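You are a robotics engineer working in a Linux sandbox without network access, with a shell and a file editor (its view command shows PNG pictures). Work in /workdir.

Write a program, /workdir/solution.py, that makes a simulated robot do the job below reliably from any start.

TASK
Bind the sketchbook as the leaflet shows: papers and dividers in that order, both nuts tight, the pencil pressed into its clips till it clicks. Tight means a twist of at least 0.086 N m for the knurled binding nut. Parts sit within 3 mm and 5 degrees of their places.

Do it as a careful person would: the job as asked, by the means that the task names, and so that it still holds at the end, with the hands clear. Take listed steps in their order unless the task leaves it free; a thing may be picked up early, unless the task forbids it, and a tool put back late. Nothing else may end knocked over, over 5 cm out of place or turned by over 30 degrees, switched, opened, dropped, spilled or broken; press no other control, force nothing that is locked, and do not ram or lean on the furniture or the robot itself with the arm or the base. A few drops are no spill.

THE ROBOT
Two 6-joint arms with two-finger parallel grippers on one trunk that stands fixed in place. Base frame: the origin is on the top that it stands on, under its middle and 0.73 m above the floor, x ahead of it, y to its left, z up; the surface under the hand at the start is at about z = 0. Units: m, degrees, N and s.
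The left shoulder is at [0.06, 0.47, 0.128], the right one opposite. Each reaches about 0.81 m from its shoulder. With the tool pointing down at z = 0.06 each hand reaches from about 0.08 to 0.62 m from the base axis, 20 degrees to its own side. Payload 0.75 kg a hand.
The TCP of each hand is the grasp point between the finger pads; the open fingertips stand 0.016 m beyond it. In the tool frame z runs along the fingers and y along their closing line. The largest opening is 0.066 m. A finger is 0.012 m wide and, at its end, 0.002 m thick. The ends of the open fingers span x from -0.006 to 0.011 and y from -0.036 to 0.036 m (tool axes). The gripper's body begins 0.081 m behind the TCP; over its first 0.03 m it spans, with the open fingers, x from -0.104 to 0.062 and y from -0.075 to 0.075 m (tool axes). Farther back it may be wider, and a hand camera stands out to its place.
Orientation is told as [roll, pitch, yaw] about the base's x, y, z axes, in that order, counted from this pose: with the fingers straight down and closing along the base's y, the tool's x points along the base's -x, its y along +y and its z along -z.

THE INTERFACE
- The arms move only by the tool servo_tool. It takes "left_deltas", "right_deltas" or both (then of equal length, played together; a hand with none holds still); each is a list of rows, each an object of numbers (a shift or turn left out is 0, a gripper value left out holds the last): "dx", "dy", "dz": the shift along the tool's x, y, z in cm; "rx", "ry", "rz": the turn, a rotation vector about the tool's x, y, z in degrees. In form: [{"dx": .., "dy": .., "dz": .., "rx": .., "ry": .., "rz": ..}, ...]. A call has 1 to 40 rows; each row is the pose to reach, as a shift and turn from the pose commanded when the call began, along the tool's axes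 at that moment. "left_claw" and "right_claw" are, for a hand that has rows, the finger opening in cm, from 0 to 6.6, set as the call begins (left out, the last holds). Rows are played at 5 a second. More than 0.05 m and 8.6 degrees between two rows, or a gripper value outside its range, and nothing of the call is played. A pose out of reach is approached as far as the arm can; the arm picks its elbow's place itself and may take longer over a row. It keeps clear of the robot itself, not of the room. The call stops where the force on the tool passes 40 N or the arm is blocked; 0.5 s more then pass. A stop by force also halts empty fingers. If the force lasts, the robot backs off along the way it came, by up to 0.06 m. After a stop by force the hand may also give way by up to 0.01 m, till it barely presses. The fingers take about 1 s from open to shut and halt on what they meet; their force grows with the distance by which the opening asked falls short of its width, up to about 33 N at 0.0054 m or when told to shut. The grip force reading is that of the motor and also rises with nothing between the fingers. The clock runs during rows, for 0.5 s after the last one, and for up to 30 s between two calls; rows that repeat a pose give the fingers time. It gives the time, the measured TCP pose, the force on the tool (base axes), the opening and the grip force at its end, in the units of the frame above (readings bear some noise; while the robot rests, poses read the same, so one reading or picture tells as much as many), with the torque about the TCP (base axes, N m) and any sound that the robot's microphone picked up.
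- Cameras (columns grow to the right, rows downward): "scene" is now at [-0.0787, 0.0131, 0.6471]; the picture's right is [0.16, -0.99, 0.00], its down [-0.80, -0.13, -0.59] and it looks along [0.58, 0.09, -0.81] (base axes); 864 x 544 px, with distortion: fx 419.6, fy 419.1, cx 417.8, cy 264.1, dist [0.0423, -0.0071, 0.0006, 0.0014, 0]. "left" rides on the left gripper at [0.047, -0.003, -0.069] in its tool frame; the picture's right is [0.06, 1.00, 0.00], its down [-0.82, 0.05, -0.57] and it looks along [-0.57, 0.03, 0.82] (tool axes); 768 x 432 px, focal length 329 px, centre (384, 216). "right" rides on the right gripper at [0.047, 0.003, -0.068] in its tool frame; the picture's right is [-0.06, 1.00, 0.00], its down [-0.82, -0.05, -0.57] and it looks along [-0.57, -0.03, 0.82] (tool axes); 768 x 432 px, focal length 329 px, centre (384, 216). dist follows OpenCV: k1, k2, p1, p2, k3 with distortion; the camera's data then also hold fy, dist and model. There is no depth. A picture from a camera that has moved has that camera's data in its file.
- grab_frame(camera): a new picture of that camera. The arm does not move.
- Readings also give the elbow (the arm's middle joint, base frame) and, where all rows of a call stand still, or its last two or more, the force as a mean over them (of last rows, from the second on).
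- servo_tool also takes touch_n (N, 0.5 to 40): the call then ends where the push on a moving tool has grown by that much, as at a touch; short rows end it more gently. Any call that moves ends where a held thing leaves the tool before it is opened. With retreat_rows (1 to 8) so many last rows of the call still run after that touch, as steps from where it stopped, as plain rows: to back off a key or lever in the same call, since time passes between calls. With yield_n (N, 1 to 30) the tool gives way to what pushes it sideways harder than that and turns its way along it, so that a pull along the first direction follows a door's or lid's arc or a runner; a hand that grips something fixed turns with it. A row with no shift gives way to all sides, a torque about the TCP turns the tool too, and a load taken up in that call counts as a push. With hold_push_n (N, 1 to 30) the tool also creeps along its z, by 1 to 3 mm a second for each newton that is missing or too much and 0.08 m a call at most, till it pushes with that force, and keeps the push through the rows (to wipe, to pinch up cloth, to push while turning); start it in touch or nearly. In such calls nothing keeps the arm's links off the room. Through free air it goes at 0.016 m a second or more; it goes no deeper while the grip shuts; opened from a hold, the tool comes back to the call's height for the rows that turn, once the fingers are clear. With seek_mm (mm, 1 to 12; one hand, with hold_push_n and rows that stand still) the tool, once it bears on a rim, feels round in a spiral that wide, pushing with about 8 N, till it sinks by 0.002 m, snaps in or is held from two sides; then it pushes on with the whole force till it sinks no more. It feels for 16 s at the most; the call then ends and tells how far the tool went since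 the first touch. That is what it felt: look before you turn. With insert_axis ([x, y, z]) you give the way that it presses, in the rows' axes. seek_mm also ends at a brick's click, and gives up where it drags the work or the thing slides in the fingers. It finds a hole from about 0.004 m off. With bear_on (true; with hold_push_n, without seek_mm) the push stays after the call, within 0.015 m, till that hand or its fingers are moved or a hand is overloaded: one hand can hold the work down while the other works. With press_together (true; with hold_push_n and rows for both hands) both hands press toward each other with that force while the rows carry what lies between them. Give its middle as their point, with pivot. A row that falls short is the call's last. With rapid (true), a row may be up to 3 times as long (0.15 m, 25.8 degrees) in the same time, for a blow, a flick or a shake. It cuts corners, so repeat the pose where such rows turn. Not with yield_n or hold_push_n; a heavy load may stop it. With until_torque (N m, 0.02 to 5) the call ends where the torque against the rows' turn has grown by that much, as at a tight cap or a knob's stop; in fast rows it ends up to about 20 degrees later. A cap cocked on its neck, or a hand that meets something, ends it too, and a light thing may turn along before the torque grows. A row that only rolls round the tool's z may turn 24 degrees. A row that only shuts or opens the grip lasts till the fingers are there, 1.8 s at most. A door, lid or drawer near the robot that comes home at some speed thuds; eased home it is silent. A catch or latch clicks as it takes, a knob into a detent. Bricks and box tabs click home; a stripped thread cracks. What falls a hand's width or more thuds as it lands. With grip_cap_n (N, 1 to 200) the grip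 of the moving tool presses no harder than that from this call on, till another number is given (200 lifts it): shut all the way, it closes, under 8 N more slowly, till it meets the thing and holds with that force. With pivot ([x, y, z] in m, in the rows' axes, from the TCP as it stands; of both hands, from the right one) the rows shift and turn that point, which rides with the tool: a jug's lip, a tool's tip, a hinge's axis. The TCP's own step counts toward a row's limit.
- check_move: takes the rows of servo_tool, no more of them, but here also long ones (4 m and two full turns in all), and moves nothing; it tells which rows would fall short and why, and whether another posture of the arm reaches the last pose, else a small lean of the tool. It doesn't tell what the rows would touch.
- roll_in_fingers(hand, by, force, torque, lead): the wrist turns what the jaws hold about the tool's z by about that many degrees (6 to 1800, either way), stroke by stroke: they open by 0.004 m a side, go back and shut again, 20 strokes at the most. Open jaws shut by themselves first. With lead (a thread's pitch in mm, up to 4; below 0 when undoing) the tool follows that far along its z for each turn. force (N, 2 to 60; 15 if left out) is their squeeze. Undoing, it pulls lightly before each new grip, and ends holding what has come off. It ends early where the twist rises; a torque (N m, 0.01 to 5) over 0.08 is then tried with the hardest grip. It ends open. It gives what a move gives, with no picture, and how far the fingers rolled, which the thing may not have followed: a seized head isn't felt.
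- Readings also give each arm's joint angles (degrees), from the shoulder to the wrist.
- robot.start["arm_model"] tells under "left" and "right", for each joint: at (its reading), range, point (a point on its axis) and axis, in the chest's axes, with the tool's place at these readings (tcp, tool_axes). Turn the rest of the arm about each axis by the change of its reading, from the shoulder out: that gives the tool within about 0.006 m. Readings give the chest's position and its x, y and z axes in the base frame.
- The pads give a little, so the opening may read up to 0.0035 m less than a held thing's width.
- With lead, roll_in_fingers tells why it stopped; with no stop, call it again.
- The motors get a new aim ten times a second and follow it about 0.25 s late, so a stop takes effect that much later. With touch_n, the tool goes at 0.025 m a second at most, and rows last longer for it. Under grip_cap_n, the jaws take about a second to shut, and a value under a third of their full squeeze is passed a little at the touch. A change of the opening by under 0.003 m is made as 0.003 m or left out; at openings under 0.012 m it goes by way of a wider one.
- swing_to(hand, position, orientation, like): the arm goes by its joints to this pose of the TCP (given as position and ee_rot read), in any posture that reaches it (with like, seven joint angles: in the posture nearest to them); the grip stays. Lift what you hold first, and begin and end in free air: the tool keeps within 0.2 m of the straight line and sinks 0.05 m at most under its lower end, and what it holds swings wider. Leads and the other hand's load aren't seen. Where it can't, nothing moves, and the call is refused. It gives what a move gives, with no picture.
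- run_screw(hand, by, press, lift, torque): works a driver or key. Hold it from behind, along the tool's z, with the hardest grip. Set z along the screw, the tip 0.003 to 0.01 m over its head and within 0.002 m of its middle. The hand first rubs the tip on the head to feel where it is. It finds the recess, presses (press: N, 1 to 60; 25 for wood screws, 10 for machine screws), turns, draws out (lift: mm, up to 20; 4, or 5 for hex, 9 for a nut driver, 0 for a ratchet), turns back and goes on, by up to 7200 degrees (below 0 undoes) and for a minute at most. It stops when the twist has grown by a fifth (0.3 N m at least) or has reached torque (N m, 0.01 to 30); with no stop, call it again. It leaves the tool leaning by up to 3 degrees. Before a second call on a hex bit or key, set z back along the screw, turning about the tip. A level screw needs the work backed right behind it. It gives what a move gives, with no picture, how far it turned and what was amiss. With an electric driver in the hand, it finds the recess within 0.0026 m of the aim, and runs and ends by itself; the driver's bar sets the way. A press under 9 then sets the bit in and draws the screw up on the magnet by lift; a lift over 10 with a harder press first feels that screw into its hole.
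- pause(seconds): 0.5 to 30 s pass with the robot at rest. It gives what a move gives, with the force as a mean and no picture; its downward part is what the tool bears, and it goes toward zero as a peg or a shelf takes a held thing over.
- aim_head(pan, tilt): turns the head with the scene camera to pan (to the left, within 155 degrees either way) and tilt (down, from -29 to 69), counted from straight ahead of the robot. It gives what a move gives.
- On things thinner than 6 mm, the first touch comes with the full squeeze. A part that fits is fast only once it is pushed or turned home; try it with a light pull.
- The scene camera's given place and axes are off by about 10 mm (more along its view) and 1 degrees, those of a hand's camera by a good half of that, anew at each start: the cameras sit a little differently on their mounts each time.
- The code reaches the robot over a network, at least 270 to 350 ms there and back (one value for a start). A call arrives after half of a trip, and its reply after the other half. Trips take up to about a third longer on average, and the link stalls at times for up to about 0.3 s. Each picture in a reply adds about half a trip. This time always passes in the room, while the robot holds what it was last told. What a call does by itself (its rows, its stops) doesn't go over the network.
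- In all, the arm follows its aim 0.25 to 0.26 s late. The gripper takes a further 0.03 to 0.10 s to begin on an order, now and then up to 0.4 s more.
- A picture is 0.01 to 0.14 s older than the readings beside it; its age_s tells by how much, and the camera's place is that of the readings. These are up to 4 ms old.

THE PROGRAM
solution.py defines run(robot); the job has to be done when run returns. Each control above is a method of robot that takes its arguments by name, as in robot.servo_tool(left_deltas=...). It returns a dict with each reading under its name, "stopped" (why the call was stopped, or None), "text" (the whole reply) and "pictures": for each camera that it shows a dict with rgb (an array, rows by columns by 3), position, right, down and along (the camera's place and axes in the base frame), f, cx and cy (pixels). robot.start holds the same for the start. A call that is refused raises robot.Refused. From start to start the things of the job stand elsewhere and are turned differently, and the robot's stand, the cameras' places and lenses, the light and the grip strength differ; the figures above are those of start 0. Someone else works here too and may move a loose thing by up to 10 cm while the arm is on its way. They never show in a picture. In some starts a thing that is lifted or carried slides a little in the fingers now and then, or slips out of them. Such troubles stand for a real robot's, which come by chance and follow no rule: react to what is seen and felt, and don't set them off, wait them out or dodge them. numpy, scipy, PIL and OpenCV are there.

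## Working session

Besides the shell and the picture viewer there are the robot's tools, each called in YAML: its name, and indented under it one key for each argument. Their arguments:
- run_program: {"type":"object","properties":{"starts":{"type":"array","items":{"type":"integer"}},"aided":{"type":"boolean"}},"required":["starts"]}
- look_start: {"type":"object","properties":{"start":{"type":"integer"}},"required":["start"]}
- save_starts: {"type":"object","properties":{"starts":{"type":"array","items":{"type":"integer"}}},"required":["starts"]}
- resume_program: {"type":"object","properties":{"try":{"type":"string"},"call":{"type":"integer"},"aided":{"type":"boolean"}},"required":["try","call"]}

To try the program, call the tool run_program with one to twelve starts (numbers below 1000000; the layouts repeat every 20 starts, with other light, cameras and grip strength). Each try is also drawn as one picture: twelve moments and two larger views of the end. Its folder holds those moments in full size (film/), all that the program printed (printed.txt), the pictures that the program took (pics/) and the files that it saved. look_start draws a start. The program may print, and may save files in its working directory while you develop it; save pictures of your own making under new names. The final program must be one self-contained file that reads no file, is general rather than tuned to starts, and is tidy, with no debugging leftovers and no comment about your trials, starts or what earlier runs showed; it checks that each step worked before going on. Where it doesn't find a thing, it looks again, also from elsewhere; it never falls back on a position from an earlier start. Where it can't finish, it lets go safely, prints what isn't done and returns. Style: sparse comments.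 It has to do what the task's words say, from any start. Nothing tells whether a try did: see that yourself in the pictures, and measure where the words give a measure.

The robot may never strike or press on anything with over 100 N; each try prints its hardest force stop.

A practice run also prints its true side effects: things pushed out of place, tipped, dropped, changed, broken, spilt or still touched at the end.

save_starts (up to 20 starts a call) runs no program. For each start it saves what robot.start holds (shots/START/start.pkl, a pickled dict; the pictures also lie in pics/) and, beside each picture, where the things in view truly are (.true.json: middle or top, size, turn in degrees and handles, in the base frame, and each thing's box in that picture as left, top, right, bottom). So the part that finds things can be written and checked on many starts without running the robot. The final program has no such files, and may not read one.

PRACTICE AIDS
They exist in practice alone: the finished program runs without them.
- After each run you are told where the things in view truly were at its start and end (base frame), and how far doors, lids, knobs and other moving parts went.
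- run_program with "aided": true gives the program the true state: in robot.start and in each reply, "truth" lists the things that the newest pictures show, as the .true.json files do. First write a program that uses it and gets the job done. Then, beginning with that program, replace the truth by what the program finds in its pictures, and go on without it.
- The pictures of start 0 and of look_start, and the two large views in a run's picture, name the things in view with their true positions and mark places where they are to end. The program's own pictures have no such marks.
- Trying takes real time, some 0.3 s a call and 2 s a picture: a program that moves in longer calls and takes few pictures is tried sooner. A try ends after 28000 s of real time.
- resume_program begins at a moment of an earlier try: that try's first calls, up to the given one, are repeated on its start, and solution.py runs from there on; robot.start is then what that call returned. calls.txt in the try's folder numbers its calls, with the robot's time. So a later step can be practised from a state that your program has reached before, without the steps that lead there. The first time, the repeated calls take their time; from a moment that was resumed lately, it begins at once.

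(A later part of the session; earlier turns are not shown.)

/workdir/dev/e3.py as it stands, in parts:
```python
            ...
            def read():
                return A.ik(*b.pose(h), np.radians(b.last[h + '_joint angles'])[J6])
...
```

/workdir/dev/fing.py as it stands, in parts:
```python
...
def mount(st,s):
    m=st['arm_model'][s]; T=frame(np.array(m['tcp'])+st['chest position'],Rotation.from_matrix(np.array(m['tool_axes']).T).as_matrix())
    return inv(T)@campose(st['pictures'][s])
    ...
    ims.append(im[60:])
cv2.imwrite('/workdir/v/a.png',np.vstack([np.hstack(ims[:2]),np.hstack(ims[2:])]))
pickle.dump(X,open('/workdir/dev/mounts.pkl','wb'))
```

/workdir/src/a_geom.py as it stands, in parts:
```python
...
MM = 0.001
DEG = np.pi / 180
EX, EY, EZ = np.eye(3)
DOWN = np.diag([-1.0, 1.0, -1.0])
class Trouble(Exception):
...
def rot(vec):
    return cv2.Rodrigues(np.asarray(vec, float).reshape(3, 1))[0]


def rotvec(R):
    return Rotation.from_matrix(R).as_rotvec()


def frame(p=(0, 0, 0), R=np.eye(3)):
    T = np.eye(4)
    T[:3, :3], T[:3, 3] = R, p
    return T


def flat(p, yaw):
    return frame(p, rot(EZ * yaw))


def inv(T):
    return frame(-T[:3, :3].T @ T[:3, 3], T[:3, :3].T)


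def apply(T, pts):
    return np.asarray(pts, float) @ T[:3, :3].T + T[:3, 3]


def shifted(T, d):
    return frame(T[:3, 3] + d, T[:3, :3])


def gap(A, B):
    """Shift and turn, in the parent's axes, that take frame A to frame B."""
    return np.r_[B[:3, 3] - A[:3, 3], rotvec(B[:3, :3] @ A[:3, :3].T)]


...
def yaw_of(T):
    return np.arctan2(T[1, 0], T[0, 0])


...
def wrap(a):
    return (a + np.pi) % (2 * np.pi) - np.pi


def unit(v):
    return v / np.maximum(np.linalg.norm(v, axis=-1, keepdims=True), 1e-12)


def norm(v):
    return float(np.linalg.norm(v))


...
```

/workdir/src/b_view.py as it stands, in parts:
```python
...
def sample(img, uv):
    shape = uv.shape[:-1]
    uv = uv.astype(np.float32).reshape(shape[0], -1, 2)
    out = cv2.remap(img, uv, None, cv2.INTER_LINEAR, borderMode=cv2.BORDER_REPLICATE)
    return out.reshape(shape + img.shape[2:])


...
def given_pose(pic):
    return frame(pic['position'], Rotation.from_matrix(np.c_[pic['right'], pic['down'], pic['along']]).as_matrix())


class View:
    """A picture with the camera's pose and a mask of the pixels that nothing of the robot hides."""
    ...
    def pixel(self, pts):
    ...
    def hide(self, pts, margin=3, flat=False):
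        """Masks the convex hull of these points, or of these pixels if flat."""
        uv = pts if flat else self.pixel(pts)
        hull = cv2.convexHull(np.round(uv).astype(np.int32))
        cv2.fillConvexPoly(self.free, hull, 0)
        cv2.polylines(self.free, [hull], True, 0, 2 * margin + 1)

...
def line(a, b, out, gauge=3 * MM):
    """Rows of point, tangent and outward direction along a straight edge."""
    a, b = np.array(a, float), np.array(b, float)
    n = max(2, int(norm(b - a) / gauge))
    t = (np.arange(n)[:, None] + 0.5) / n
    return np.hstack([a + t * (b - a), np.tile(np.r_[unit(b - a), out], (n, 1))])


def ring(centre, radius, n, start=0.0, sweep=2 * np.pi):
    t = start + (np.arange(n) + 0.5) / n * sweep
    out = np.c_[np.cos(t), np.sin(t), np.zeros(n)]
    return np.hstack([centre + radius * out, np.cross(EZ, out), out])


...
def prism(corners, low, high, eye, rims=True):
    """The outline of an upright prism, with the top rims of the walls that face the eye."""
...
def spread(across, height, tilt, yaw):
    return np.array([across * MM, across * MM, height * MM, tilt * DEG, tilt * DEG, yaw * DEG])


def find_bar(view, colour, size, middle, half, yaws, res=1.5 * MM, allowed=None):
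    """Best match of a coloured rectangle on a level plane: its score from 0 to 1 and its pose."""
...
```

```bash
cd /workdir; cat > src/c_parts.py <<'EOF'


LENGTH, WIDTH = 160 * MM, 56 * MM
POSTS = np.array([[-55, 19.5, 0], [55, 19.5, 0]]) * MM
POST_TOP, POST_RADIUS, HOLE_RADIUS = 50 * MM, 2.5 * MM, 3 * MM
RISER = 26 * MM


def rectangle(length, width):
    return np.array([[-1, -1], [1, -1], [1, 1], [-1, 1]]) * [length / 2, width / 2]


def box(length, width, low, high):
    return np.array([[*corner, z] for corner in rectangle(length, width) for z in (low, high)])


class Leaf:
    """A flat part. Its frame is in the middle of its underside, x toward the tabs, y toward the spine."""

    def __init__(self, name, colour, thick, squeeze, width=WIDTH, tab=False):
        self.name, self.colour, self.thick, self.squeeze, self.width, self.tab = name, colour, thick, squeeze, width, tab
        self.holes = POSTS * [1, width == WIDTH, 0]
        self.pose = None

    def outline(self, eye, rims=False):
        rows = prism(rectangle(LENGTH, self.width), 0, self.thick, eye, rims)
        return rows[rows[:, 0] < LENGTH / 2 - 0.1 * MM] if self.tab else rows

    def shape(self, eye):
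        return np.vstack([self.outline(eye, True)] + [ring(h + EZ * self.thick, HOLE_RADIUS, 12) for h in self.holes])

    def corners(self):
        return box(LENGTH + 16 * MM * self.tab, self.width, 0, self.thick)


def post_edges(eye, base):
    rows = []
    for post in POSTS:
        rows.append(rod(post + EZ * (base + MM), post + EZ * (POST_TOP - MM), POST_RADIUS, eye))
        away = np.arctan2(*(post - eye)[1::-1])
        rows.append(ring(post + EZ * (POST_TOP - 0.3 * MM), POST_RADIUS - 0.2 * MM, 9, away - 1.3, 2.6))
    return np.vstack(rows)
EOF
cat > src/d_arm.py <<'EOF'


JOINTS = [0, 1, 3, 4, 5, 6]
OPEN = 66 * MM
TIP = 16.5 * MM
# One finger in the tool frame, with y counted from its pad: both corners of its tip and a point up each edge.
FINGER = np.array([[8.6, 0.4, 17.4], [-1.2, -0.1, 16.0], [15.6, 18.1, -20.0], [-18.3, 4.7, -30.0]]) * MM


def fingers(opening):
    return [(FINGER + [0, opening / 2, 0]) * [1, side, 1] for side in (1, -1)]


def finger_edges(opening):
    rows = []
    for side, (a, b, c, d) in zip((1, -1), fingers(opening)):
        rows += [line(a, b, EZ, 1.5 * MM), line(a, c, EY * side, 1.5 * MM), line(b, d, -EY * side, 2 * MM)]
    return np.vstack(rows)


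class Arm:
    """One arm with its camera. It learns the errors of its joints and makes up for their friction."""

    def __init__(self, robot, side):
        self.robot, self.side = robot, side
        model, chest = robot.start['arm_model'][side], np.array(robot.start['chest position'])
        self.zero = np.radians(model['at'])[JOINTS]
        self.limits = np.radians(model['range'])[JOINTS]
        self.points = np.array(model['point'])[JOINTS] + chest
        self.axes = unit(np.array(model['axis'])[JOINTS])
        self.home = frame(model['tcp'] + chest, Rotation.from_matrix(np.transpose(model['tool_axes'])).as_matrix())
        self.mount = inv(self.home) @ given_pose(robot.start['pictures'][side])
        # Six joint offsets, the camera's shift and turn on its mount, and x, y and yaw of a landmark.
        self.errors = np.zeros(15)
        self.doubt = np.diag(np.r_[np.array([1, 0.6, 1, 2.5, 2.5, 2.5]) * DEG, [5 * MM] * 3, [0.6 * DEG] * 3, 0, 0, 0] ** 2)
        self.trim = np.zeros((2, 6))
        self.aim = None
        self.take(robot.start)

    def chain(self, q):
        T, axes, points = np.eye(4), [], []
        for axis, point, angle in zip(self.axes, self.points, q - self.zero):
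            axes.append(T[:3, :3] @ axis)
            points.append(apply(T, point))
            R = rot(axis * angle)
            T = T @ frame(point - R @ point, R)
        return T @ self.home, np.array(axes), np.array(points)

    def fk(self, q):
        return self.chain(q)[0]

    def ik(self, goal, q):
        for _ in range(40):
            T, axes, points = self.chain(q)
            J = np.vstack([np.cross(axes, T[:3, 3] - points).T, axes.T])
            change = np.linalg.solve(J.T @ J + 1e-6 * np.eye(6), J.T @ gap(T, goal))
            q = q + change * min(1, 0.3 / max(np.abs(change).max(), 1e-9))
            if np.abs(change).max() < 1e-5:
                break
        return q

    @property
    def tool(self):
        return self.fk(self.q + self.errors[:6])

    def camera(self, q):
        return self.fk(q + self.errors[:6]) @ self.mount @ frame(self.errors[6:9], rot(self.errors[9:12]))

    def solve(self, goal):
        """The joint readings at which the tool is truly at goal, or None."""
        q = self.q + self.errors[:6]
        here, there = (np.arctan2(*(T[:3, 3] - self.points[0])[1::-1]) for T in (self.tool, goal))
        q[0] += wrap(there - here) * self.axes[0, 2]
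        q[5] += yaw_of(inv(self.fk(q)) @ goal) * np.sign(self.axes[5] @ self.home[:3, 2])
        q = self.ik(goal, q)
        missed = norm(gap(self.fk(q), goal))
        q = q - self.errors[:6]
        q[5] = wrap(q[5])
        inside = np.all((q > self.limits[:, 0] + 2 * DEG) & (q < self.limits[:, 1] - 2 * DEG))
        return q if inside and missed < 1e-3 else None

    def take(self, reply):
        self.reply = reply
        R = Rotation.from_euler('xyz', reply[self.side + '_ee_rot'], degrees=True).as_matrix() @ DOWN
        self.q = self.ik(frame(reply[self.side + '_position'], R), np.radians(reply[self.side + '_joint angles'])[JOINTS])
        self.opening = reply[self.side + '_opening']

    def slack(self, q):
        """How far each joint's aim must lead it to move it down or up."""
        points = self.chain(q)[2]
        out = norm((points[4] - points[0])[:2])
        return np.array([[-0.15, -0.1 - 4.9 * out, -0.7, -0.15, -0.2, -0.2],
                         [0.15, 0.3 - 1.1 * out, 0.0, 0.15, 0.2, 0.2]]) * DEG + self.trim

    def swing(self, q):
        """Goes by the joints, after which the commanded pose is known exactly."""
        aim = q + self.slack(q)[0] * [0, 1, 1, 0, 0, 0]
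        T = self.fk(aim)
        angles = Rotation.from_matrix(T[:3, :3] @ DOWN).as_euler('xyz', degrees=True)
        self.take(self.robot.swing_to(hand=self.side, position=T[:3, 3].tolist(), orientation=angles.tolist(),
                                      like=np.degrees(np.insert(aim, 2, 0)).tolist()))
        self.aim = aim

    def send(self, steps, **options):
        rows = [dict(zip(('dx', 'dy', 'dz', 'rx', 'ry', 'rz'), np.r_[D[:3, 3] * 100, rotvec(D[:3, :3]) / DEG].tolist()))
                for D in steps]
        self.take(self.robot.servo_tool(**{self.side + '_deltas': rows}, **options))

    def play(self, aims, **options):
        path = [self.aim]
        for aim in aims:
            d = gap(self.fk(path[-1]), self.fk(aim))
            n = 1 + int(max(norm(d[:3]) / (45 * MM), norm(d[3:]) / (8 * DEG)))
            path += list(np.linspace(path[-1], aim, n + 1)[1:])
        for i in range(1, len(path), 40):
            base = inv(self.fk(self.aim))
            self.send([base @ self.fk(aim) for aim in path[i:i + 40]], **options)
            self.aim = path[i:i + 40][-1]
            if self.reply['stopped']:
                raise Trouble(f'the {self.side} arm was stopped: {self.reply["stopped"]}')

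    def move(self, *goals, pace=0.035, **options):
        """Goes through these poses in straight lines."""
        q, lead, aims = self.q, self.aim - self.q, []
        for goal in goals:
            end = self.solve(goal)
            if end is None:
                raise Trouble(f'the {self.side} arm cannot reach {np.round(goal[:3, 3], 2)}')
            start, origin = q, self.fk(q + self.errors[:6])[:3, 3]
            n = 1 + int(1.4 * max(norm(goal[:3, 3] - origin) / pace, np.abs(end - start).max() / (8 * DEG)))
            for s in np.sin(np.arange(1, n + 1) / n * np.pi / 2) ** 2:
                seed = start + s * (end - start) + self.errors[:6]
                pose = frame(origin + s * (goal[:3, 3] - origin), self.fk(seed)[:3, :3])
                last, q = q, self.ik(pose, seed) - self.errors[:6]
                lead = np.clip(lead + 25 * (q - last), *self.slack(q))
                aims.append(q + lead)
        self.play(aims, **options)
        edges, late = self.slack(q), q - self.q
        for side in (0, 1):
            sliding = (lead == edges[side]) & (np.abs(q - start) > DEG) & (np.abs(late) < 0.6 * DEG)
            self.trim[side] += 0.3 * late * sliding

    def nudge(self, goal, point=np.zeros(3)):
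        """One small correction. The wrist moves in jerks, so it is left alone where it is nearly right."""
        T, axes, points = self.chain(self.q + self.errors[:6])
        change = self.ik(goal, self.q + self.errors[:6]) - self.errors[:6] - self.q
        change[3:] *= np.abs(change[3:]) > np.array([0.5, 0.5, 0.25]) * DEG
        J = np.cross(axes, apply(T, point) - points).T
        change[:3] = np.linalg.solve(J[:, :3], apply(goal, point) - apply(T, point) - J[:, 3:] @ change[3:])
        lead, (low, high) = self.aim - self.q, self.slack(self.q)
        low, high = np.minimum(low + 0.05 * DEG, lead), np.maximum(high - 0.05 * DEG, lead)
        self.play([self.q + change + np.clip(lead + 25 * change, low, high)])

    def miss(self, goal, point=np.zeros(3)):
        T = self.tool
        return np.r_[apply(goal, point) - apply(T, point), gap(T, goal)[3:]]

    def settle(self, goal, across=0.7 * MM, height=0.7 * MM, tries=6, point=np.zeros(3)):
        for _ in range(tries):
            d = self.miss(goal, point)
            if norm(d[:2]) < across and abs(d[2]) < height and abs(d[5]) < 0.35 * DEG:
                return True
            self.nudge(goal, point)
        return False

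    def grip(self, opening, force=200):
        self.play([self.aim] * 5, **{self.side + '_claw': opening * 100}, grip_cap_n=force)

    def look(self):
        pic = self.robot.grab_frame(camera=self.side)['pictures'][self.side]
        self.q = self.ik(given_pose(pic) @ inv(self.mount), self.q)
        view = View(pic, self.camera(self.q))
        for finger in fingers(self.opening):
            a, b, c, d = view.pixel(apply(self.tool, finger))
            view.hide(np.array([a, b, a + 8 * (c - a), b + 8 * (d - b)]), flat=True)
        return view

    def update(self, H, miss, noise, gate=np.inf):
        S = H @ self.doubt @ H.T + noise
        if miss @ np.linalg.solve(S, miss) > gate:
            return False
        gain = self.doubt @ H.T @ np.linalg.inv(S)
        self.errors = self.errors + gain @ miss
        self.doubt = self.doubt - gain @ S @ gain.T
        return True

    def find_fingers(self, pic):
        """Learns where the camera sits on the hand from the outline of the open fingers."""
        view, rows = View(pic, self.mount), finger_edges(OPEN)
        light = cv2.GaussianBlur(view.tone[..., 2], (0, 0), 1.7)
        uv = view.pixel(rows[:, :3])
        normal = unit(view.pixel(rows[:, :3] + 1e-4 * rows[:, 3:6]) - uv)[:, ::-1] * [1, -1]
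        normal *= np.sign((normal * (view.pixel(rows[:, :3] + 1e-4 * rows[:, 6:]) - uv)).sum(1))[:, None]
        shifts = np.mgrid[-16:17, -16:17, -16:17:4].reshape(3, -1).T * MM @ self.mount[:3, :3].T
        uv = view.pixel(rows[:, :3] + shifts[:, None])
        contrast = np.clip(sample(light, uv + 4 * normal) - sample(light, uv - 4 * normal), -0.5, 0.5)
        best = shifts[np.argmax(contrast @ (1 + 2 * rows[:, 8]))]
        rows[:, 2] -= TIP
        found = fit(view, lambda eye: rows, frame(best + EZ * TIP), spread(6, 6, 1, 1), (6, 3, 2.5))
        H = np.hstack([np.zeros((6, 6)), camera_effect(view.pose, found.pose), np.zeros((6, 3))])
        noise = np.linalg.inv(found.info + np.eye(6)) + np.diag(spread(0.3, 0.3, 2, 2) ** 2)
        return found.share > 0.6 and self.update(H, gap(found.pose, frame(EZ * TIP)), noise)

    def learn(self, view, found, height, same):
        """Learns from a thing that lies level at a known height; same if it is the one last seen, unmoved."""
        self.doubt[:6, :6] += np.eye(6) * (0.05 * DEG) ** 2
        if not same:
            self.errors[12:] = [*found.pose[:2, 3], yaw_of(found.pose)]
            self.doubt[12:], self.doubt[:, 12:] = 0, 0
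            self.doubt[12:, 12:] = np.diag([0.03, 0.03, 0.2]) ** 2
        _, axes, points = self.chain(self.q + self.errors[:6])
        joints = np.vstack([np.cross(axes, found.pose[:3, 3] - points).T, axes.T])
        H = np.hstack([joints, camera_effect(view.pose, found.pose), -np.eye(6)[:, [0, 1, 5]]])
        noise = np.linalg.inv(found.info + np.eye(6)) + np.diag(spread(0.3, 0.5, 0.3, 0.15) ** 2)
        if not self.update(H, gap(found.pose, flat([*self.errors[12:14], height], self.errors[14])), noise, 40):
            return same and self.learn(view, found, height, False)
        found.pose = self.camera(self.q) @ inv(view.pose) @ found.pose
        view.pose = self.camera(self.q)
        return True


def camera_effect(camera, thing):
    """How a shift and a turn of the camera move the pose at which it sees a thing."""
    R = camera[:3, :3]
    return np.block([[R, np.cross(R.T, thing[:3, 3] - camera[:3, 3]).T], [np.zeros((3, 3)), R]])
EOF
cat > dev/lib.py <<'EOF'
import pickle,glob,sys,time,os
for f in sorted(glob.glob('/workdir/src/*.py')): exec(compile(open(f).read(),f,'exec'))
np.set_printoptions(precision=2,suppress=True,linewidth=200)
class R_: pass
U6=np.r_[[1e3]*3,[1/DEG]*3]
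def draw(view,items,gamma=0.75,scale=1):
    im=(np.clip(view.rgb[:,:,::-1]/255.,0,1)**gamma*255).astype(np.uint8).copy()
    im[view.free<0.5]=(im[view.free<0.5]*0.75).astype(np.uint8)
    im=cv2.resize(im,None,fx=scale,fy=scale,interpolation=cv2.INTER_CUBIC)
    for shape,T in items:
        r=shape(apply(inv(T),view.eye)); uv=(view.pixel(apply(T,r[:,:3]))+0.5)*scale-0.5
        for u in uv: cv2.circle(im,tuple(np.round(u*4).astype(int)),4,(255,0,255),-1,cv2.LINE_AA,2)
    return im
def mont(ims,nc,out='/workdir/v/a.png',sc=1):
    ims=list(ims)
    while len(ims)%nc: ims.append(ims[0]*0)
    m=np.vstack([np.hstack(ims[i:i+nc]) for i in range(0,len(ims),nc)])
    cv2.imwrite(out,cv2.resize(m,None,fx=sc,fy=sc,interpolation=cv2.INTER_AREA))
def plot(series,w=480,h=320,title=''):
    im=np.full((h,w,3),255,np.uint8); X=np.concatenate([np.asarray(s[0],float) for s in series]); Y=np.concatenate([np.asarray(s[1],float) for s in series])
    x0,x1,y0,y1=X.min(),X.max()+1e-9,Y.min(),Y.max()+1e-9
    for k,(x,y) in enumerate(series):
        c=[(200,0,0),(0,0,200),(0,150,0),(0,0,0),(200,0,200)][k%5]
        P=np.c_[40+(np.asarray(x)-x0)/(x1-x0)*(w-50),h-20-(np.asarray(y)-y0)/(y1-y0)*(h-40)].astype(np.int32)
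        cv2.polylines(im,[P],False,c,1,cv2.LINE_AA)
        for p in P: cv2.circle(im,tuple(int(v) for v in p),2,c,-1)
    for t,p in (('%.2f'%y1,(0,24)),('%.2f'%y0,(0,h-22)),('%.2f'%x0,(40,h-4)),('%.2f'%x1,(w-50,h-4)),(title,(w//2,12))): cv2.putText(im,t,p,0,0.4,(0,0,0))
    return im
EOF
cat > dev/t4.py <<'EOF'
exec(open('/workdir/dev/lib.py').read())
MO=pickle.load(open('/workdir/dev/mounts.pkl','rb'))
for i in range(20):
    r=R_(); r.start=pickle.load(open(f'/workdir/shots/{i}/start.pkl','rb'))
    for s in('left','right'):
        a=Arm(r,s); t=time.time(); ok=a.find_fingers(r.start['pictures'][s])
        m=MO[i,s]; A=a.mount@frame(m[:3],rot(m[3:])); B=inv(a.tool)@a.camera(a.q)
        d=apply(B@inv(A),EZ*TIP)-EZ*TIP
        if i<4 or not ok or norm(d)>0.0007: print(i,s,ok,a.errors[6:12]*U6,d*1e3,'%.2f'%(time.time()-t))
print(a.limits/DEG,a.axes,a.points)
P={'white paper block':('white',.008,.056),'brown paper block':('brown',.008,.056),'red divider card':('red',.002,.056),'yellow divider card':('yellow',.002,.056),'front cover':('blue',.003,.056),'back cover':('blue',.003,.056),'walnut spine strip':('walnut',.004,.016)}
ims=[]
for i in (2,9):
    d=pickle.load(open(f'/workdir/runs/005_start{i}/data.pkl','rb')); r=R_(); r.start=d['start']; A={s:Arm(r,s) for s in('left','right')}
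    for s in A: A[s].find_fingers(r.start['pictures'][s])
    TR={t['name']:t for t in d['D'][0]['truth']}; last=None; n=0
    for x in d['D']:
        if x['tag'] not in P: continue
        s=x['side']; a=A[s]; col,th,w=P[x['tag']]; t=TR[x['tag']]
        n=n+1 if last==(s,x['tag']) else 0
        if n>7: continue
        r.grab_frame=lambda camera:dict(pictures={s:x['pic']}); a.q=x['q']; v=a.look()
        L=Leaf(x['tag'],col,th,1,w,'divider' in x['tag']); h=t['foot_top_z'][0]
        T0=flat([*t['centre'][:2],h],t['yaw']*DEG)
        if L.tab: T0=T0@frame([-0.004,0,0])
        sc,T=find_bar(v,col,(0.16,w),T0[:3,3]+EZ*th,(0.03,0.03),yaw_of(T0)+np.arange(-9,10,3)*DEG); T=shifted(T,-EZ*th)
        sp=spread(10,10,4,4)
        shape=L.shape if x['tag']!='back cover' else lambda e:np.vstack([L.outline(e,True),post_edges(e,th)])
        f=fit(v,L.outline,T,sp,(20,12,6),col)
        f=fit(v,shape,f.pose,sp,(6,3.5,2.5,2.5),prior=T)
        if i==2 and n==1 and len(ims)<6: ims.append(draw(v,[(shape,f.pose)]))
        g=gap(flat([*a.errors[12:14],h],a.errors[14]) if n else flat([*f.pose[:2,3],h],yaw_of(f.pose)),f.pose)
        ok=a.learn(v,f,h,n>0); last=(s,x['tag'])
        print(i,s[0],x['tag'][:6],'%.2f'%f.share,ok,g*U6,a.errors[:6]/DEG,a.errors[6:12]*U6)
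mont(ims,2)
EOF
python3 dev/t4.py
```

```text
0 left True [ 0.75 -3.22 -0.81  0.06  0.03  0.01] [ 0.08 -0.02 -0.4 ] 0.17
0 right True [-1.9  -0.87  6.06  0.02 -0.06  0.01] [ 0.12  0.02 -0.46] 0.12
1 left True [-6.28 -5.5  -2.4   0.17 -0.11  0.01] [ 0.13 -0.02 -0.38] 0.11
1 right True [  0.87   0.96 -13.14   0.01  -0.04  -0.01] [ 0.13  0.03 -0.36] 0.11
2 left True [-1.36 -2.09  6.23  0.03  0.01  0.  ] [ 0.17 -0.01 -0.46] 0.11
2 right True [ 3.67 -4.84  7.14  0.08  0.04  0.04] [ 0.16  0.01 -0.37] 0.11
3 left True [ 0.36  9.21  0.14 -0.21  0.06 -0.02] [ 0.13 -0.   -0.39] 0.10
3 right True [-4.24 -0.39 -8.96  0.04 -0.1  -0.02] [ 0.16  0.03 -0.56] 0.10
6 right True [-5.03 -1.55 14.32  0.01 -0.14  0.  ] [-6.48  6.49 16.1 ] 0.11
11 right True [  1.96  -0.93 -11.5    0.05   0.03   0.03] [ 0.17  0.06 -0.77] 0.10
16 left True [-0.08 -2.36 16.47  0.03  0.06  0.04] [-6.2  -5.82 16.26] 0.09
[[-175.  175.]
 [-104.   70.]
 [   2.  178.]
 [-175.  175.]
 [-105.  126.]
 [-175.  175.]] [[ 0.    0.    1.  ]
 [-0.25  0.97  0.  ]
 [-0.25  0.97  0.  ]
 [ 0.97  0.25  0.03]
 [-0.25  0.97 -0.  ]
 [-0.01 -0.   -1.  ]] [[ 0.06 -0.47  0.08]
 [ 0.06 -0.47  0.13]
 [ 0.14 -0.45  0.42]
 [ 0.34 -0.4   0.43]
 [ 0.43 -0.37  0.43]
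 [ 0.43 -0.37  0.33]]
2 l white  1.00 True [ 0.    0.    3.46 -3.15  2.26 -0.06] [ 0.11  0.03  0.08 -3.63 -0.78 -0.01] [-1.55 -1.82  6.27  0.21  0.12  0.08]
2 l white  1.00 True [ 0.23 -0.36  0.35 -0.14 -0.08 -0.01] [ 0.    0.07  0.08 -3.48 -0.64  0.39] [-1.71 -1.69  6.28  0.28  0.22  0.13]
2 l brown  1.00 True [ 0.    0.   -0.07 -0.08 -0.17  0.  ] [-0.01  0.06  0.1  -3.5  -0.6   0.45] [-1.69 -1.7   6.28  0.28  0.21  0.12]
2 l brown  1.00 True [ 0.23 -0.13  0.04 -0.09  0.06  0.08] [ 0.06  0.06  0.11 -3.53 -0.56  0.7 ] [-1.74 -1.73  6.28  0.26  0.24  0.12]
2 l back c 0.87 True [ 0.    0.    1.45 -0.57  1.28  0.  ] [-0.01  0.47 -0.32 -4.09 -0.34  1.08] [-1.63 -2.62  6.16 -0.31  0.18  0.05]
2 l back c 0.91 True [-0.36  1.26  0.06 -0.16 -0.21 -0.12] [ 0.21  0.57 -0.5  -4.05 -0.15  1.74] [-1.66 -2.56  6.29 -0.37  0.22  0.03]
2 l back c 0.87 True [-0.24 -0.54  0.36 -0.04  0.21  0.04] [ 0.17  0.61 -0.52 -4.1  -0.12  1.79] [-1.61 -2.59  6.32 -0.41  0.19  0.01]
2 l back c 0.93 True [-0.92  0.89 -2.94  0.09 -0.32  0.01] [ 0.25  0.32 -0.34 -4.02 -0.07  1.8 ] [-1.75 -2.65  6.26 -0.4   0.25  0.05]
2 l back c 0.78 True [ 1.84  0.48 -0.27  0.73  0.14 -0.02] [ 0.36  0.33 -0.36 -3.95 -0.07  2.06] [-1.75 -2.66  6.22 -0.36  0.2  -0.01]
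2 l back c 0.85 True [-0.53 -0.68  1.94 -0.1   0.68  0.09] [ 0.37  0.42 -0.29 -4.05 -0.1   2.24] [-1.7  -2.74  6.2  -0.4   0.17 -0.05]
2 l back c 0.87 True [-0.51 -0.07  0.05  0.07 -0.64 -0.15] [ 0.3   0.42 -0.3  -3.98 -0.1   2.17] [-1.72 -2.66  6.23 -0.36  0.18 -0.03]
2 l back c 0.86 True [ 0.24 -0.21  0.65 -0.08  0.18  0.07] [ 0.3   0.45 -0.29 -4.   -0.1   2.14] [-1.71 -2.67  6.23 -0.37  0.18 -0.03]
2 r red di 1.00 True [ 0.    0.   -1.68 -1.95 -0.76  0.01] [-0.06 -0.03 -0.06  1.96 -0.41 -0.01] [ 3.58 -5.    7.13 -0.02  0.09  0.08]
2 r red di 1.00 True [ 0.9   0.4   0.58 -0.03 -0.16  0.03] [ 0.1   0.08 -0.09  2.06 -0.51  1.46] [ 3.69 -4.95  7.12  0.01  0.01  0.12]
2 r yellow 1.00 True [ 0.    0.    0.44 -0.01  0.01 -0.  ] [ 0.09 -0.03  0.07  2.05 -0.54  1.44] [ 3.68 -4.97  7.13 -0.    0.02  0.12]
2 r yellow 1.00 True [ 0.02  0.22  0.36  0.06 -0.02  0.01] [ 0.09 -0.01  0.09  2.1  -0.54  1.38] [ 3.72 -4.93  7.13  0.02 -0.01  0.1 ]
2 r front  1.00 True [ 0.    0.    0.26 -0.01 -0.22 -0.  ] [ 0.09  0.05  0.04  2.08 -0.5   1.41] [ 3.7  -4.98  7.12 -0.01  0.01  0.11]
2 r front  0.98 True [ 0.4   0.16  0.1  -0.14  0.   -0.04] [ 0.05  0.07  0.04  2.15 -0.5   1.73] [ 3.78 -4.97  7.12 -0.01 -0.04  0.1 ]
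2 r walnut 0.99 True [ 0.    0.   -2.22  2.07 -0.83  0.01] [ 0.06 -0.08  0.08  2.14 -0.3   1.94] [ 3.94 -5.17  7.12 -0.12 -0.15  0.04]
2 r walnut 0.95 True [ 0.03 -0.36 -0.86  1.33 -0.62  0.05] [ 0.05 -0.17  0.13  2.26 -0.14  2.06] [ 4.18 -5.2   7.13 -0.13 -0.29 -0.06]
2 r back c 0.87 True [ 0.    0.    1.83 -0.38  0.23  0.  ] [ 0.04  0.07 -0.02  2.2  -0.26  2.27] [ 3.98 -5.16  7.12 -0.12 -0.17  0.04]
2 r back c 0.77 False [ 0.36 -0.06  0.72 -2.93 -0.77  0.01] [ 0.04  0.07 -0.02  2.2  -0.26  2.27] [ 3.98 -5.16  7.12 -0.12 -0.17  0.04]
2 r back c 0.89 True [-0.44 -0.04  1.08 -0.27  0.15  0.02] [ 0.03  0.17 -0.04  2.16 -0.35  2.36] [ 3.89 -5.14  7.12 -0.1  -0.11  0.09]
2 r back c 0.90 True [ 0.15  0.89 -0.27 -0.11  0.19  0.01] [ 0.03  0.21 -0.13  2.13 -0.28  2.4 ] [ 3.85 -5.07  7.23 -0.15 -0.08  0.12]
2 r back c 0.86 True [ 0.12 -0.55 -0.11 -0.09  0.13 -0.05] [ 0.07  0.22 -0.17  2.13 -0.29  2.46] [ 3.87 -5.07  7.26 -0.17 -0.07  0.13]
2 r back c 0.90 True [-0.06  0.03  0.34 -0.12  0.05 -0.02] [ 0.06  0.24 -0.17  2.12 -0.31  2.48] [ 3.85 -5.07  7.26 -0.17 -0.06  0.14]
2 r back c 0.90 True [-0.16  0.15  0.03 -0.06 -0.02 -0.  ] [ 0.04  0.23 -0.16  2.12 -0.32  2.55] [ 3.84 -5.07  7.26 -0.17 -0.05  0.15]
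2 r back c 0.89 True [ 0.21 -0.03  0.05 -0.1   0.07 -0.01] [ 0.05  0.23 -0.16  2.12 -0.33  2.57] [ 3.83 -5.07  7.26 -0.17 -0.05  0.15]
9 l white  1.00 True [ 0.    0.    2.75 -2.93  2.12 -0.06] [ 0.09  0.01  0.05 -3.33 -0.83  0.  ] [-5.31  0.39 -0.38  0.18  0.04  0.02]
9 l white  1.00 True [-0.71  0.35  0.39 -0.16  0.15  0.03] [ 0.25  0.14 -0.06 -3.48 -0.89 -1.28] [-5.24  0.31 -0.38  0.14 -0.01  0.07]
9 l brown  1.00 True [ 0.    0.   -0.2  -0.05  0.26 -0.  ] [ 0.25  0.08 -0.02 -3.49 -0.93 -1.32] [-5.26  0.34 -0.37  0.16 -0.    0.08]
9 l brown  1.00 True [-0.4   0.38 -0.06 -0.11  0.05  0.04] [ 0.11  0.08 -0.04 -3.6  -1.   -1.72] [-5.14  0.28 -0.38  0.13 -0.07  0.06]
9 l back c 0.89 True [ 0.    0.    0.69 -0.53  0.27 -0.  ] [ 0.12  0.2  -0.15 -3.6  -0.54 -1.63] [-5.72  0.07 -0.38  0.02  0.25  0.28]
9 l back c 0.86 True [ 0.03 -1.55  0.7  -0.23 -0.02  0.65] [-0.08  0.26 -0.14 -3.72 -0.76 -2.48] [-5.52  0.14 -0.38  0.01  0.07  0.21]
9 l back c 0.92 True [-0.23  0.34 -0.28 -0.23  0.09 -0.35] [-0.13  0.25 -0.16 -3.71 -0.71 -2.68] [-5.64  0.16 -0.36 -0.    0.12  0.26]
9 l back c 0.88 True [-1.09  0.18  1.33  0.63 -0.41 -0.14] [-0.2   0.27 -0.04 -3.66 -1.   -2.93] [-5.37  0.49 -0.25  0.09 -0.03  0.16]
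9 l back c 0.90 True [ 0.5   0.04 -0.98 -0.4   0.37 -0.09] [-0.18  0.17  0.02 -3.66 -0.96 -3.09] [-5.47  0.51 -0.24  0.1   0.01  0.2 ]
9 l back c 0.90 True [-0.01 -0.1  -0.39 -0.2   0.24 -0.1 ] [-0.2   0.15  0.02 -3.68 -0.93 -3.12] [-5.52  0.51 -0.25  0.1   0.03  0.22]
9 l back c 0.90 True [ 0.11  0.03  0.49 -0.13 -0.04 -0.06] [-0.2   0.17  0.04 -3.66 -0.93 -3.17] [-5.52  0.52 -0.24  0.11  0.04  0.23]
9 l back c 0.92 True [-0.    0.17 -0.31 -0.18  0.2  -0.03] [-0.19  0.16  0.03 -3.67 -0.92 -3.17] [-5.56  0.53 -0.24  0.11  0.06  0.24]
9 r red di 1.00 True [ 0.    0.    1.14  1.63 -0.11 -0.  ] [ 0.03 -0.01 -0.05 -1.12  1.1   0.01] [ 0.86  2.03 -7.73  0.07  0.   -0.02]
9 r red di 1.00 True [-0.47 -0.42 -0.15  0.01 -0.13 -0.07] [ 0.04 -0.   -0.08 -1.26  1.18 -0.74] [ 0.66  1.9  -7.74  0.    0.11  0.01]
9 r yellow 1.00 True [ 0.    0.    0.41 -0.1  -0.27  0.  ] [ 0.03 -0.11  0.06 -1.23  1.1  -0.73] [ 0.57  1.93 -7.73  0.02  0.15  0.04]
9 r yellow 1.00 True [-0.03 -0.17 -0.44 -0.11  0.19 -0.03] [ 0.03 -0.13  0.03 -1.31  1.09 -0.82] [ 0.55  1.86 -7.75 -0.02  0.16  0.04]
9 r front  1.00 True [ 0.    0.    1.02 -0.   -0.03  0.  ] [ 0.04  0.1  -0.12 -1.33  1.04 -1.  ] [ 0.5   1.86 -7.76 -0.02  0.19  0.05]
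9 r front  1.00 True [ 0.05 -0.25  0.4   0.04 -0.28 -0.03] [ 0.06  0.17 -0.17 -1.39  1.06 -0.94] [ 0.4   1.77 -7.77 -0.07  0.24  0.09]
9 r walnut 0.99 True [ 0.    0.   -3.24  0.1  -1.6  -0.  ] [ 0.06  0.   -0.15 -1.26  0.91 -0.84] [ 0.29  2.2  -7.7   0.16  0.29  0.14]
9 r walnut 0.97 True [ 0.46 -0.84 -1.68 -0.63 -1.25 -0.08] [ 0.11 -0.12 -0.11 -1.09  1.13 -0.4 ] [ 0.61  2.24 -7.67  0.19  0.12  0.04]
9 r back c 0.93 True [ 0.    0.   -1.07  0.58  0.62  0.  ] [ 0.09 -0.28  0.03 -1.17  1.23 -0.74] [ 0.88  2.27 -7.67  0.21 -0.01 -0.07]
9 r back c 0.70 False [ 0.75 -0.42  1.72  0.81 -4.25  0.04] [ 0.09 -0.28  0.03 -1.17  1.23 -0.74] [ 0.88  2.27 -7.67  0.21 -0.01 -0.07]
9 r back c 0.92 True [-1.01  0.56 -0.23  0.19  0.39 -0.04] [ 0.09 -0.31  0.04 -1.23  1.27 -0.89] [ 1.    2.25 -7.67  0.2  -0.07 -0.12]
9 r back c 0.85 True [-0.34 -0.31  1.89 -0.08 -0.28 -0.05] [ 0.04 -0.21  0.07 -1.19  1.18 -1.18] [ 0.99  2.38 -7.64  0.24 -0.02 -0.1 ]
9 r back c 0.96 True [ 0.17 -0.04 -1.31  0.33  0.61 -0.01] [ 0.06 -0.3   0.08 -1.24  1.23 -1.34] [ 1.09  2.44 -7.61  0.26 -0.06 -0.15]
9 r back c 0.89 True [ 0.18  0.03 -0.45  0.21  0.37  0.05] [ 0.07 -0.33  0.09 -1.28  1.24 -1.38] [ 1.14  2.48 -7.6   0.28 -0.08 -0.16]
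9 r back c 0.90 True [ 0.01  0.3  -0.06  0.14  0.16  0.05] [ 0.08 -0.34  0.11 -1.3   1.26 -1.3 ] [ 1.15  2.49 -7.6   0.29 -0.08 -0.16]
9 r back c 0.92 True [ 0.07 -0.08 -0.27  0.02  0.21 -0.01] [ 0.09 -0.36  0.11 -1.32  1.25 -1.3 ] [ 1.17  2.5  -7.6   0.29 -0.08 -0.16]
```

View /workdir/v/a.png

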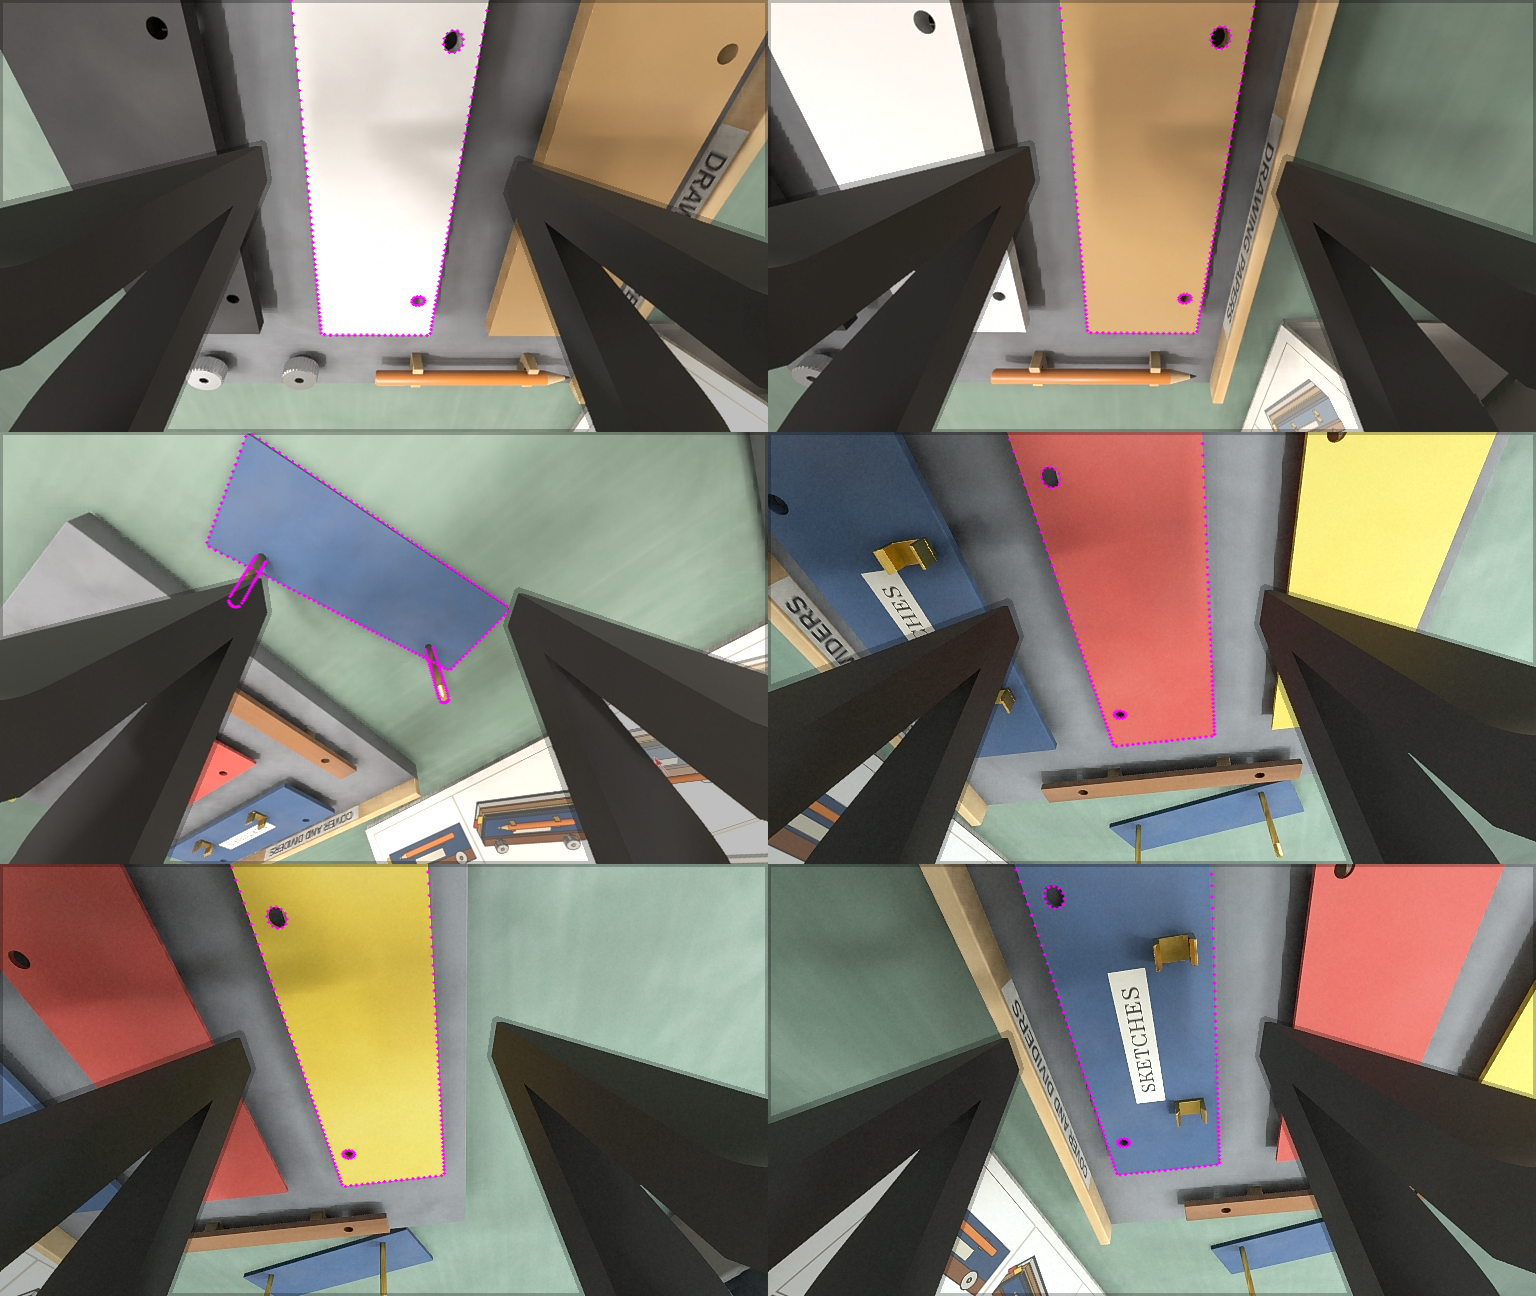

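```bash
cd /workdir; cat > dev/t5.py <<'EOF'
exec(open('/workdir/dev/lib.py').read())
ims=[]
for i,s in ((6,'right'),(16,'left')):
    r=R_(); r.start=pickle.load(open(f'/workdir/shots/{i}/start.pkl','rb')); a=Arm(r,s); a.find_fingers(r.start['pictures'][s])
    v=View(r.start['pictures'][s],a.camera(a.q)); ims.append(draw(v,[(lambda e:finger_edges(OPEN),a.tool)],0.6))
for i in (2,9):
    d=pickle.load(open(f'/workdir/runs/005_start{i}/data.pkl','rb')); r=R_(); r.start=d['start']; A={s:Arm(r,s) for s in('left','right')}
    for s in A: A[s].find_fingers(r.start['pictures'][s])
    t=[t for t in d['D'][0]['truth'] if t['name']=='back cover'][0]; print(t)
    for s in A:
        x=[x for x in d['D'] if x['tag']=='back cover' and x['side']==s][0]; a=A[s]; th=0.003
        r.grab_frame=lambda camera:dict(pictures={s:x['pic']}); a.q=x['q']; v=a.look()
        L=Leaf('','blue',th,1); T0=flat([*t['centre'][:2],0],t['yaw']*DEG)
        sc,T=find_bar(v,'blue',(0.16,0.056),T0[:3,3]+EZ*th,(0.03,0.03),yaw_of(T0)+np.arange(-9,10,3)*DEG); T=shifted(T,-EZ*th)
        sp=spread(10,10,4,4); shape=lambda e:np.vstack([L.outline(e,True),post_edges(e,th)])
        f=fit(v,L.outline,T,sp,(20,12,6),'blue'); f=fit(v,shape,f.pose,sp,(6,3.5,2.5,2.5),prior=T)
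        im=draw(v,[(shape,f.pose)],scale=3); cs=[]
        for p in POSTS:
            u=(v.pixel(apply(f.pose,p+EZ*0.03))*3).astype(int); u=np.clip(u,[192,216],[768*3-192,432*3-216]); cs.append(im[u[1]-216:u[1]+216,u[0]-192:u[0]+192])
        ims.append(np.hstack(cs))
mont(ims,2)
EOF
python3 dev/t5.py
```

```text
{'name': 'back cover', 'centre': [0.319, -0.018, 0.025], 'size': [0.16, 0.056, 0.05], 'yaw': -166.0, 'tilt': 0, 'foot_top_z': [0.0, 0.05]}
{'name': 'back cover', 'centre': [0.282, 0.041, 0.025], 'size': [0.16, 0.056, 0.05], 'yaw': -79.0, 'tilt': 0, 'foot_top_z': [0.0, 0.05]}
```

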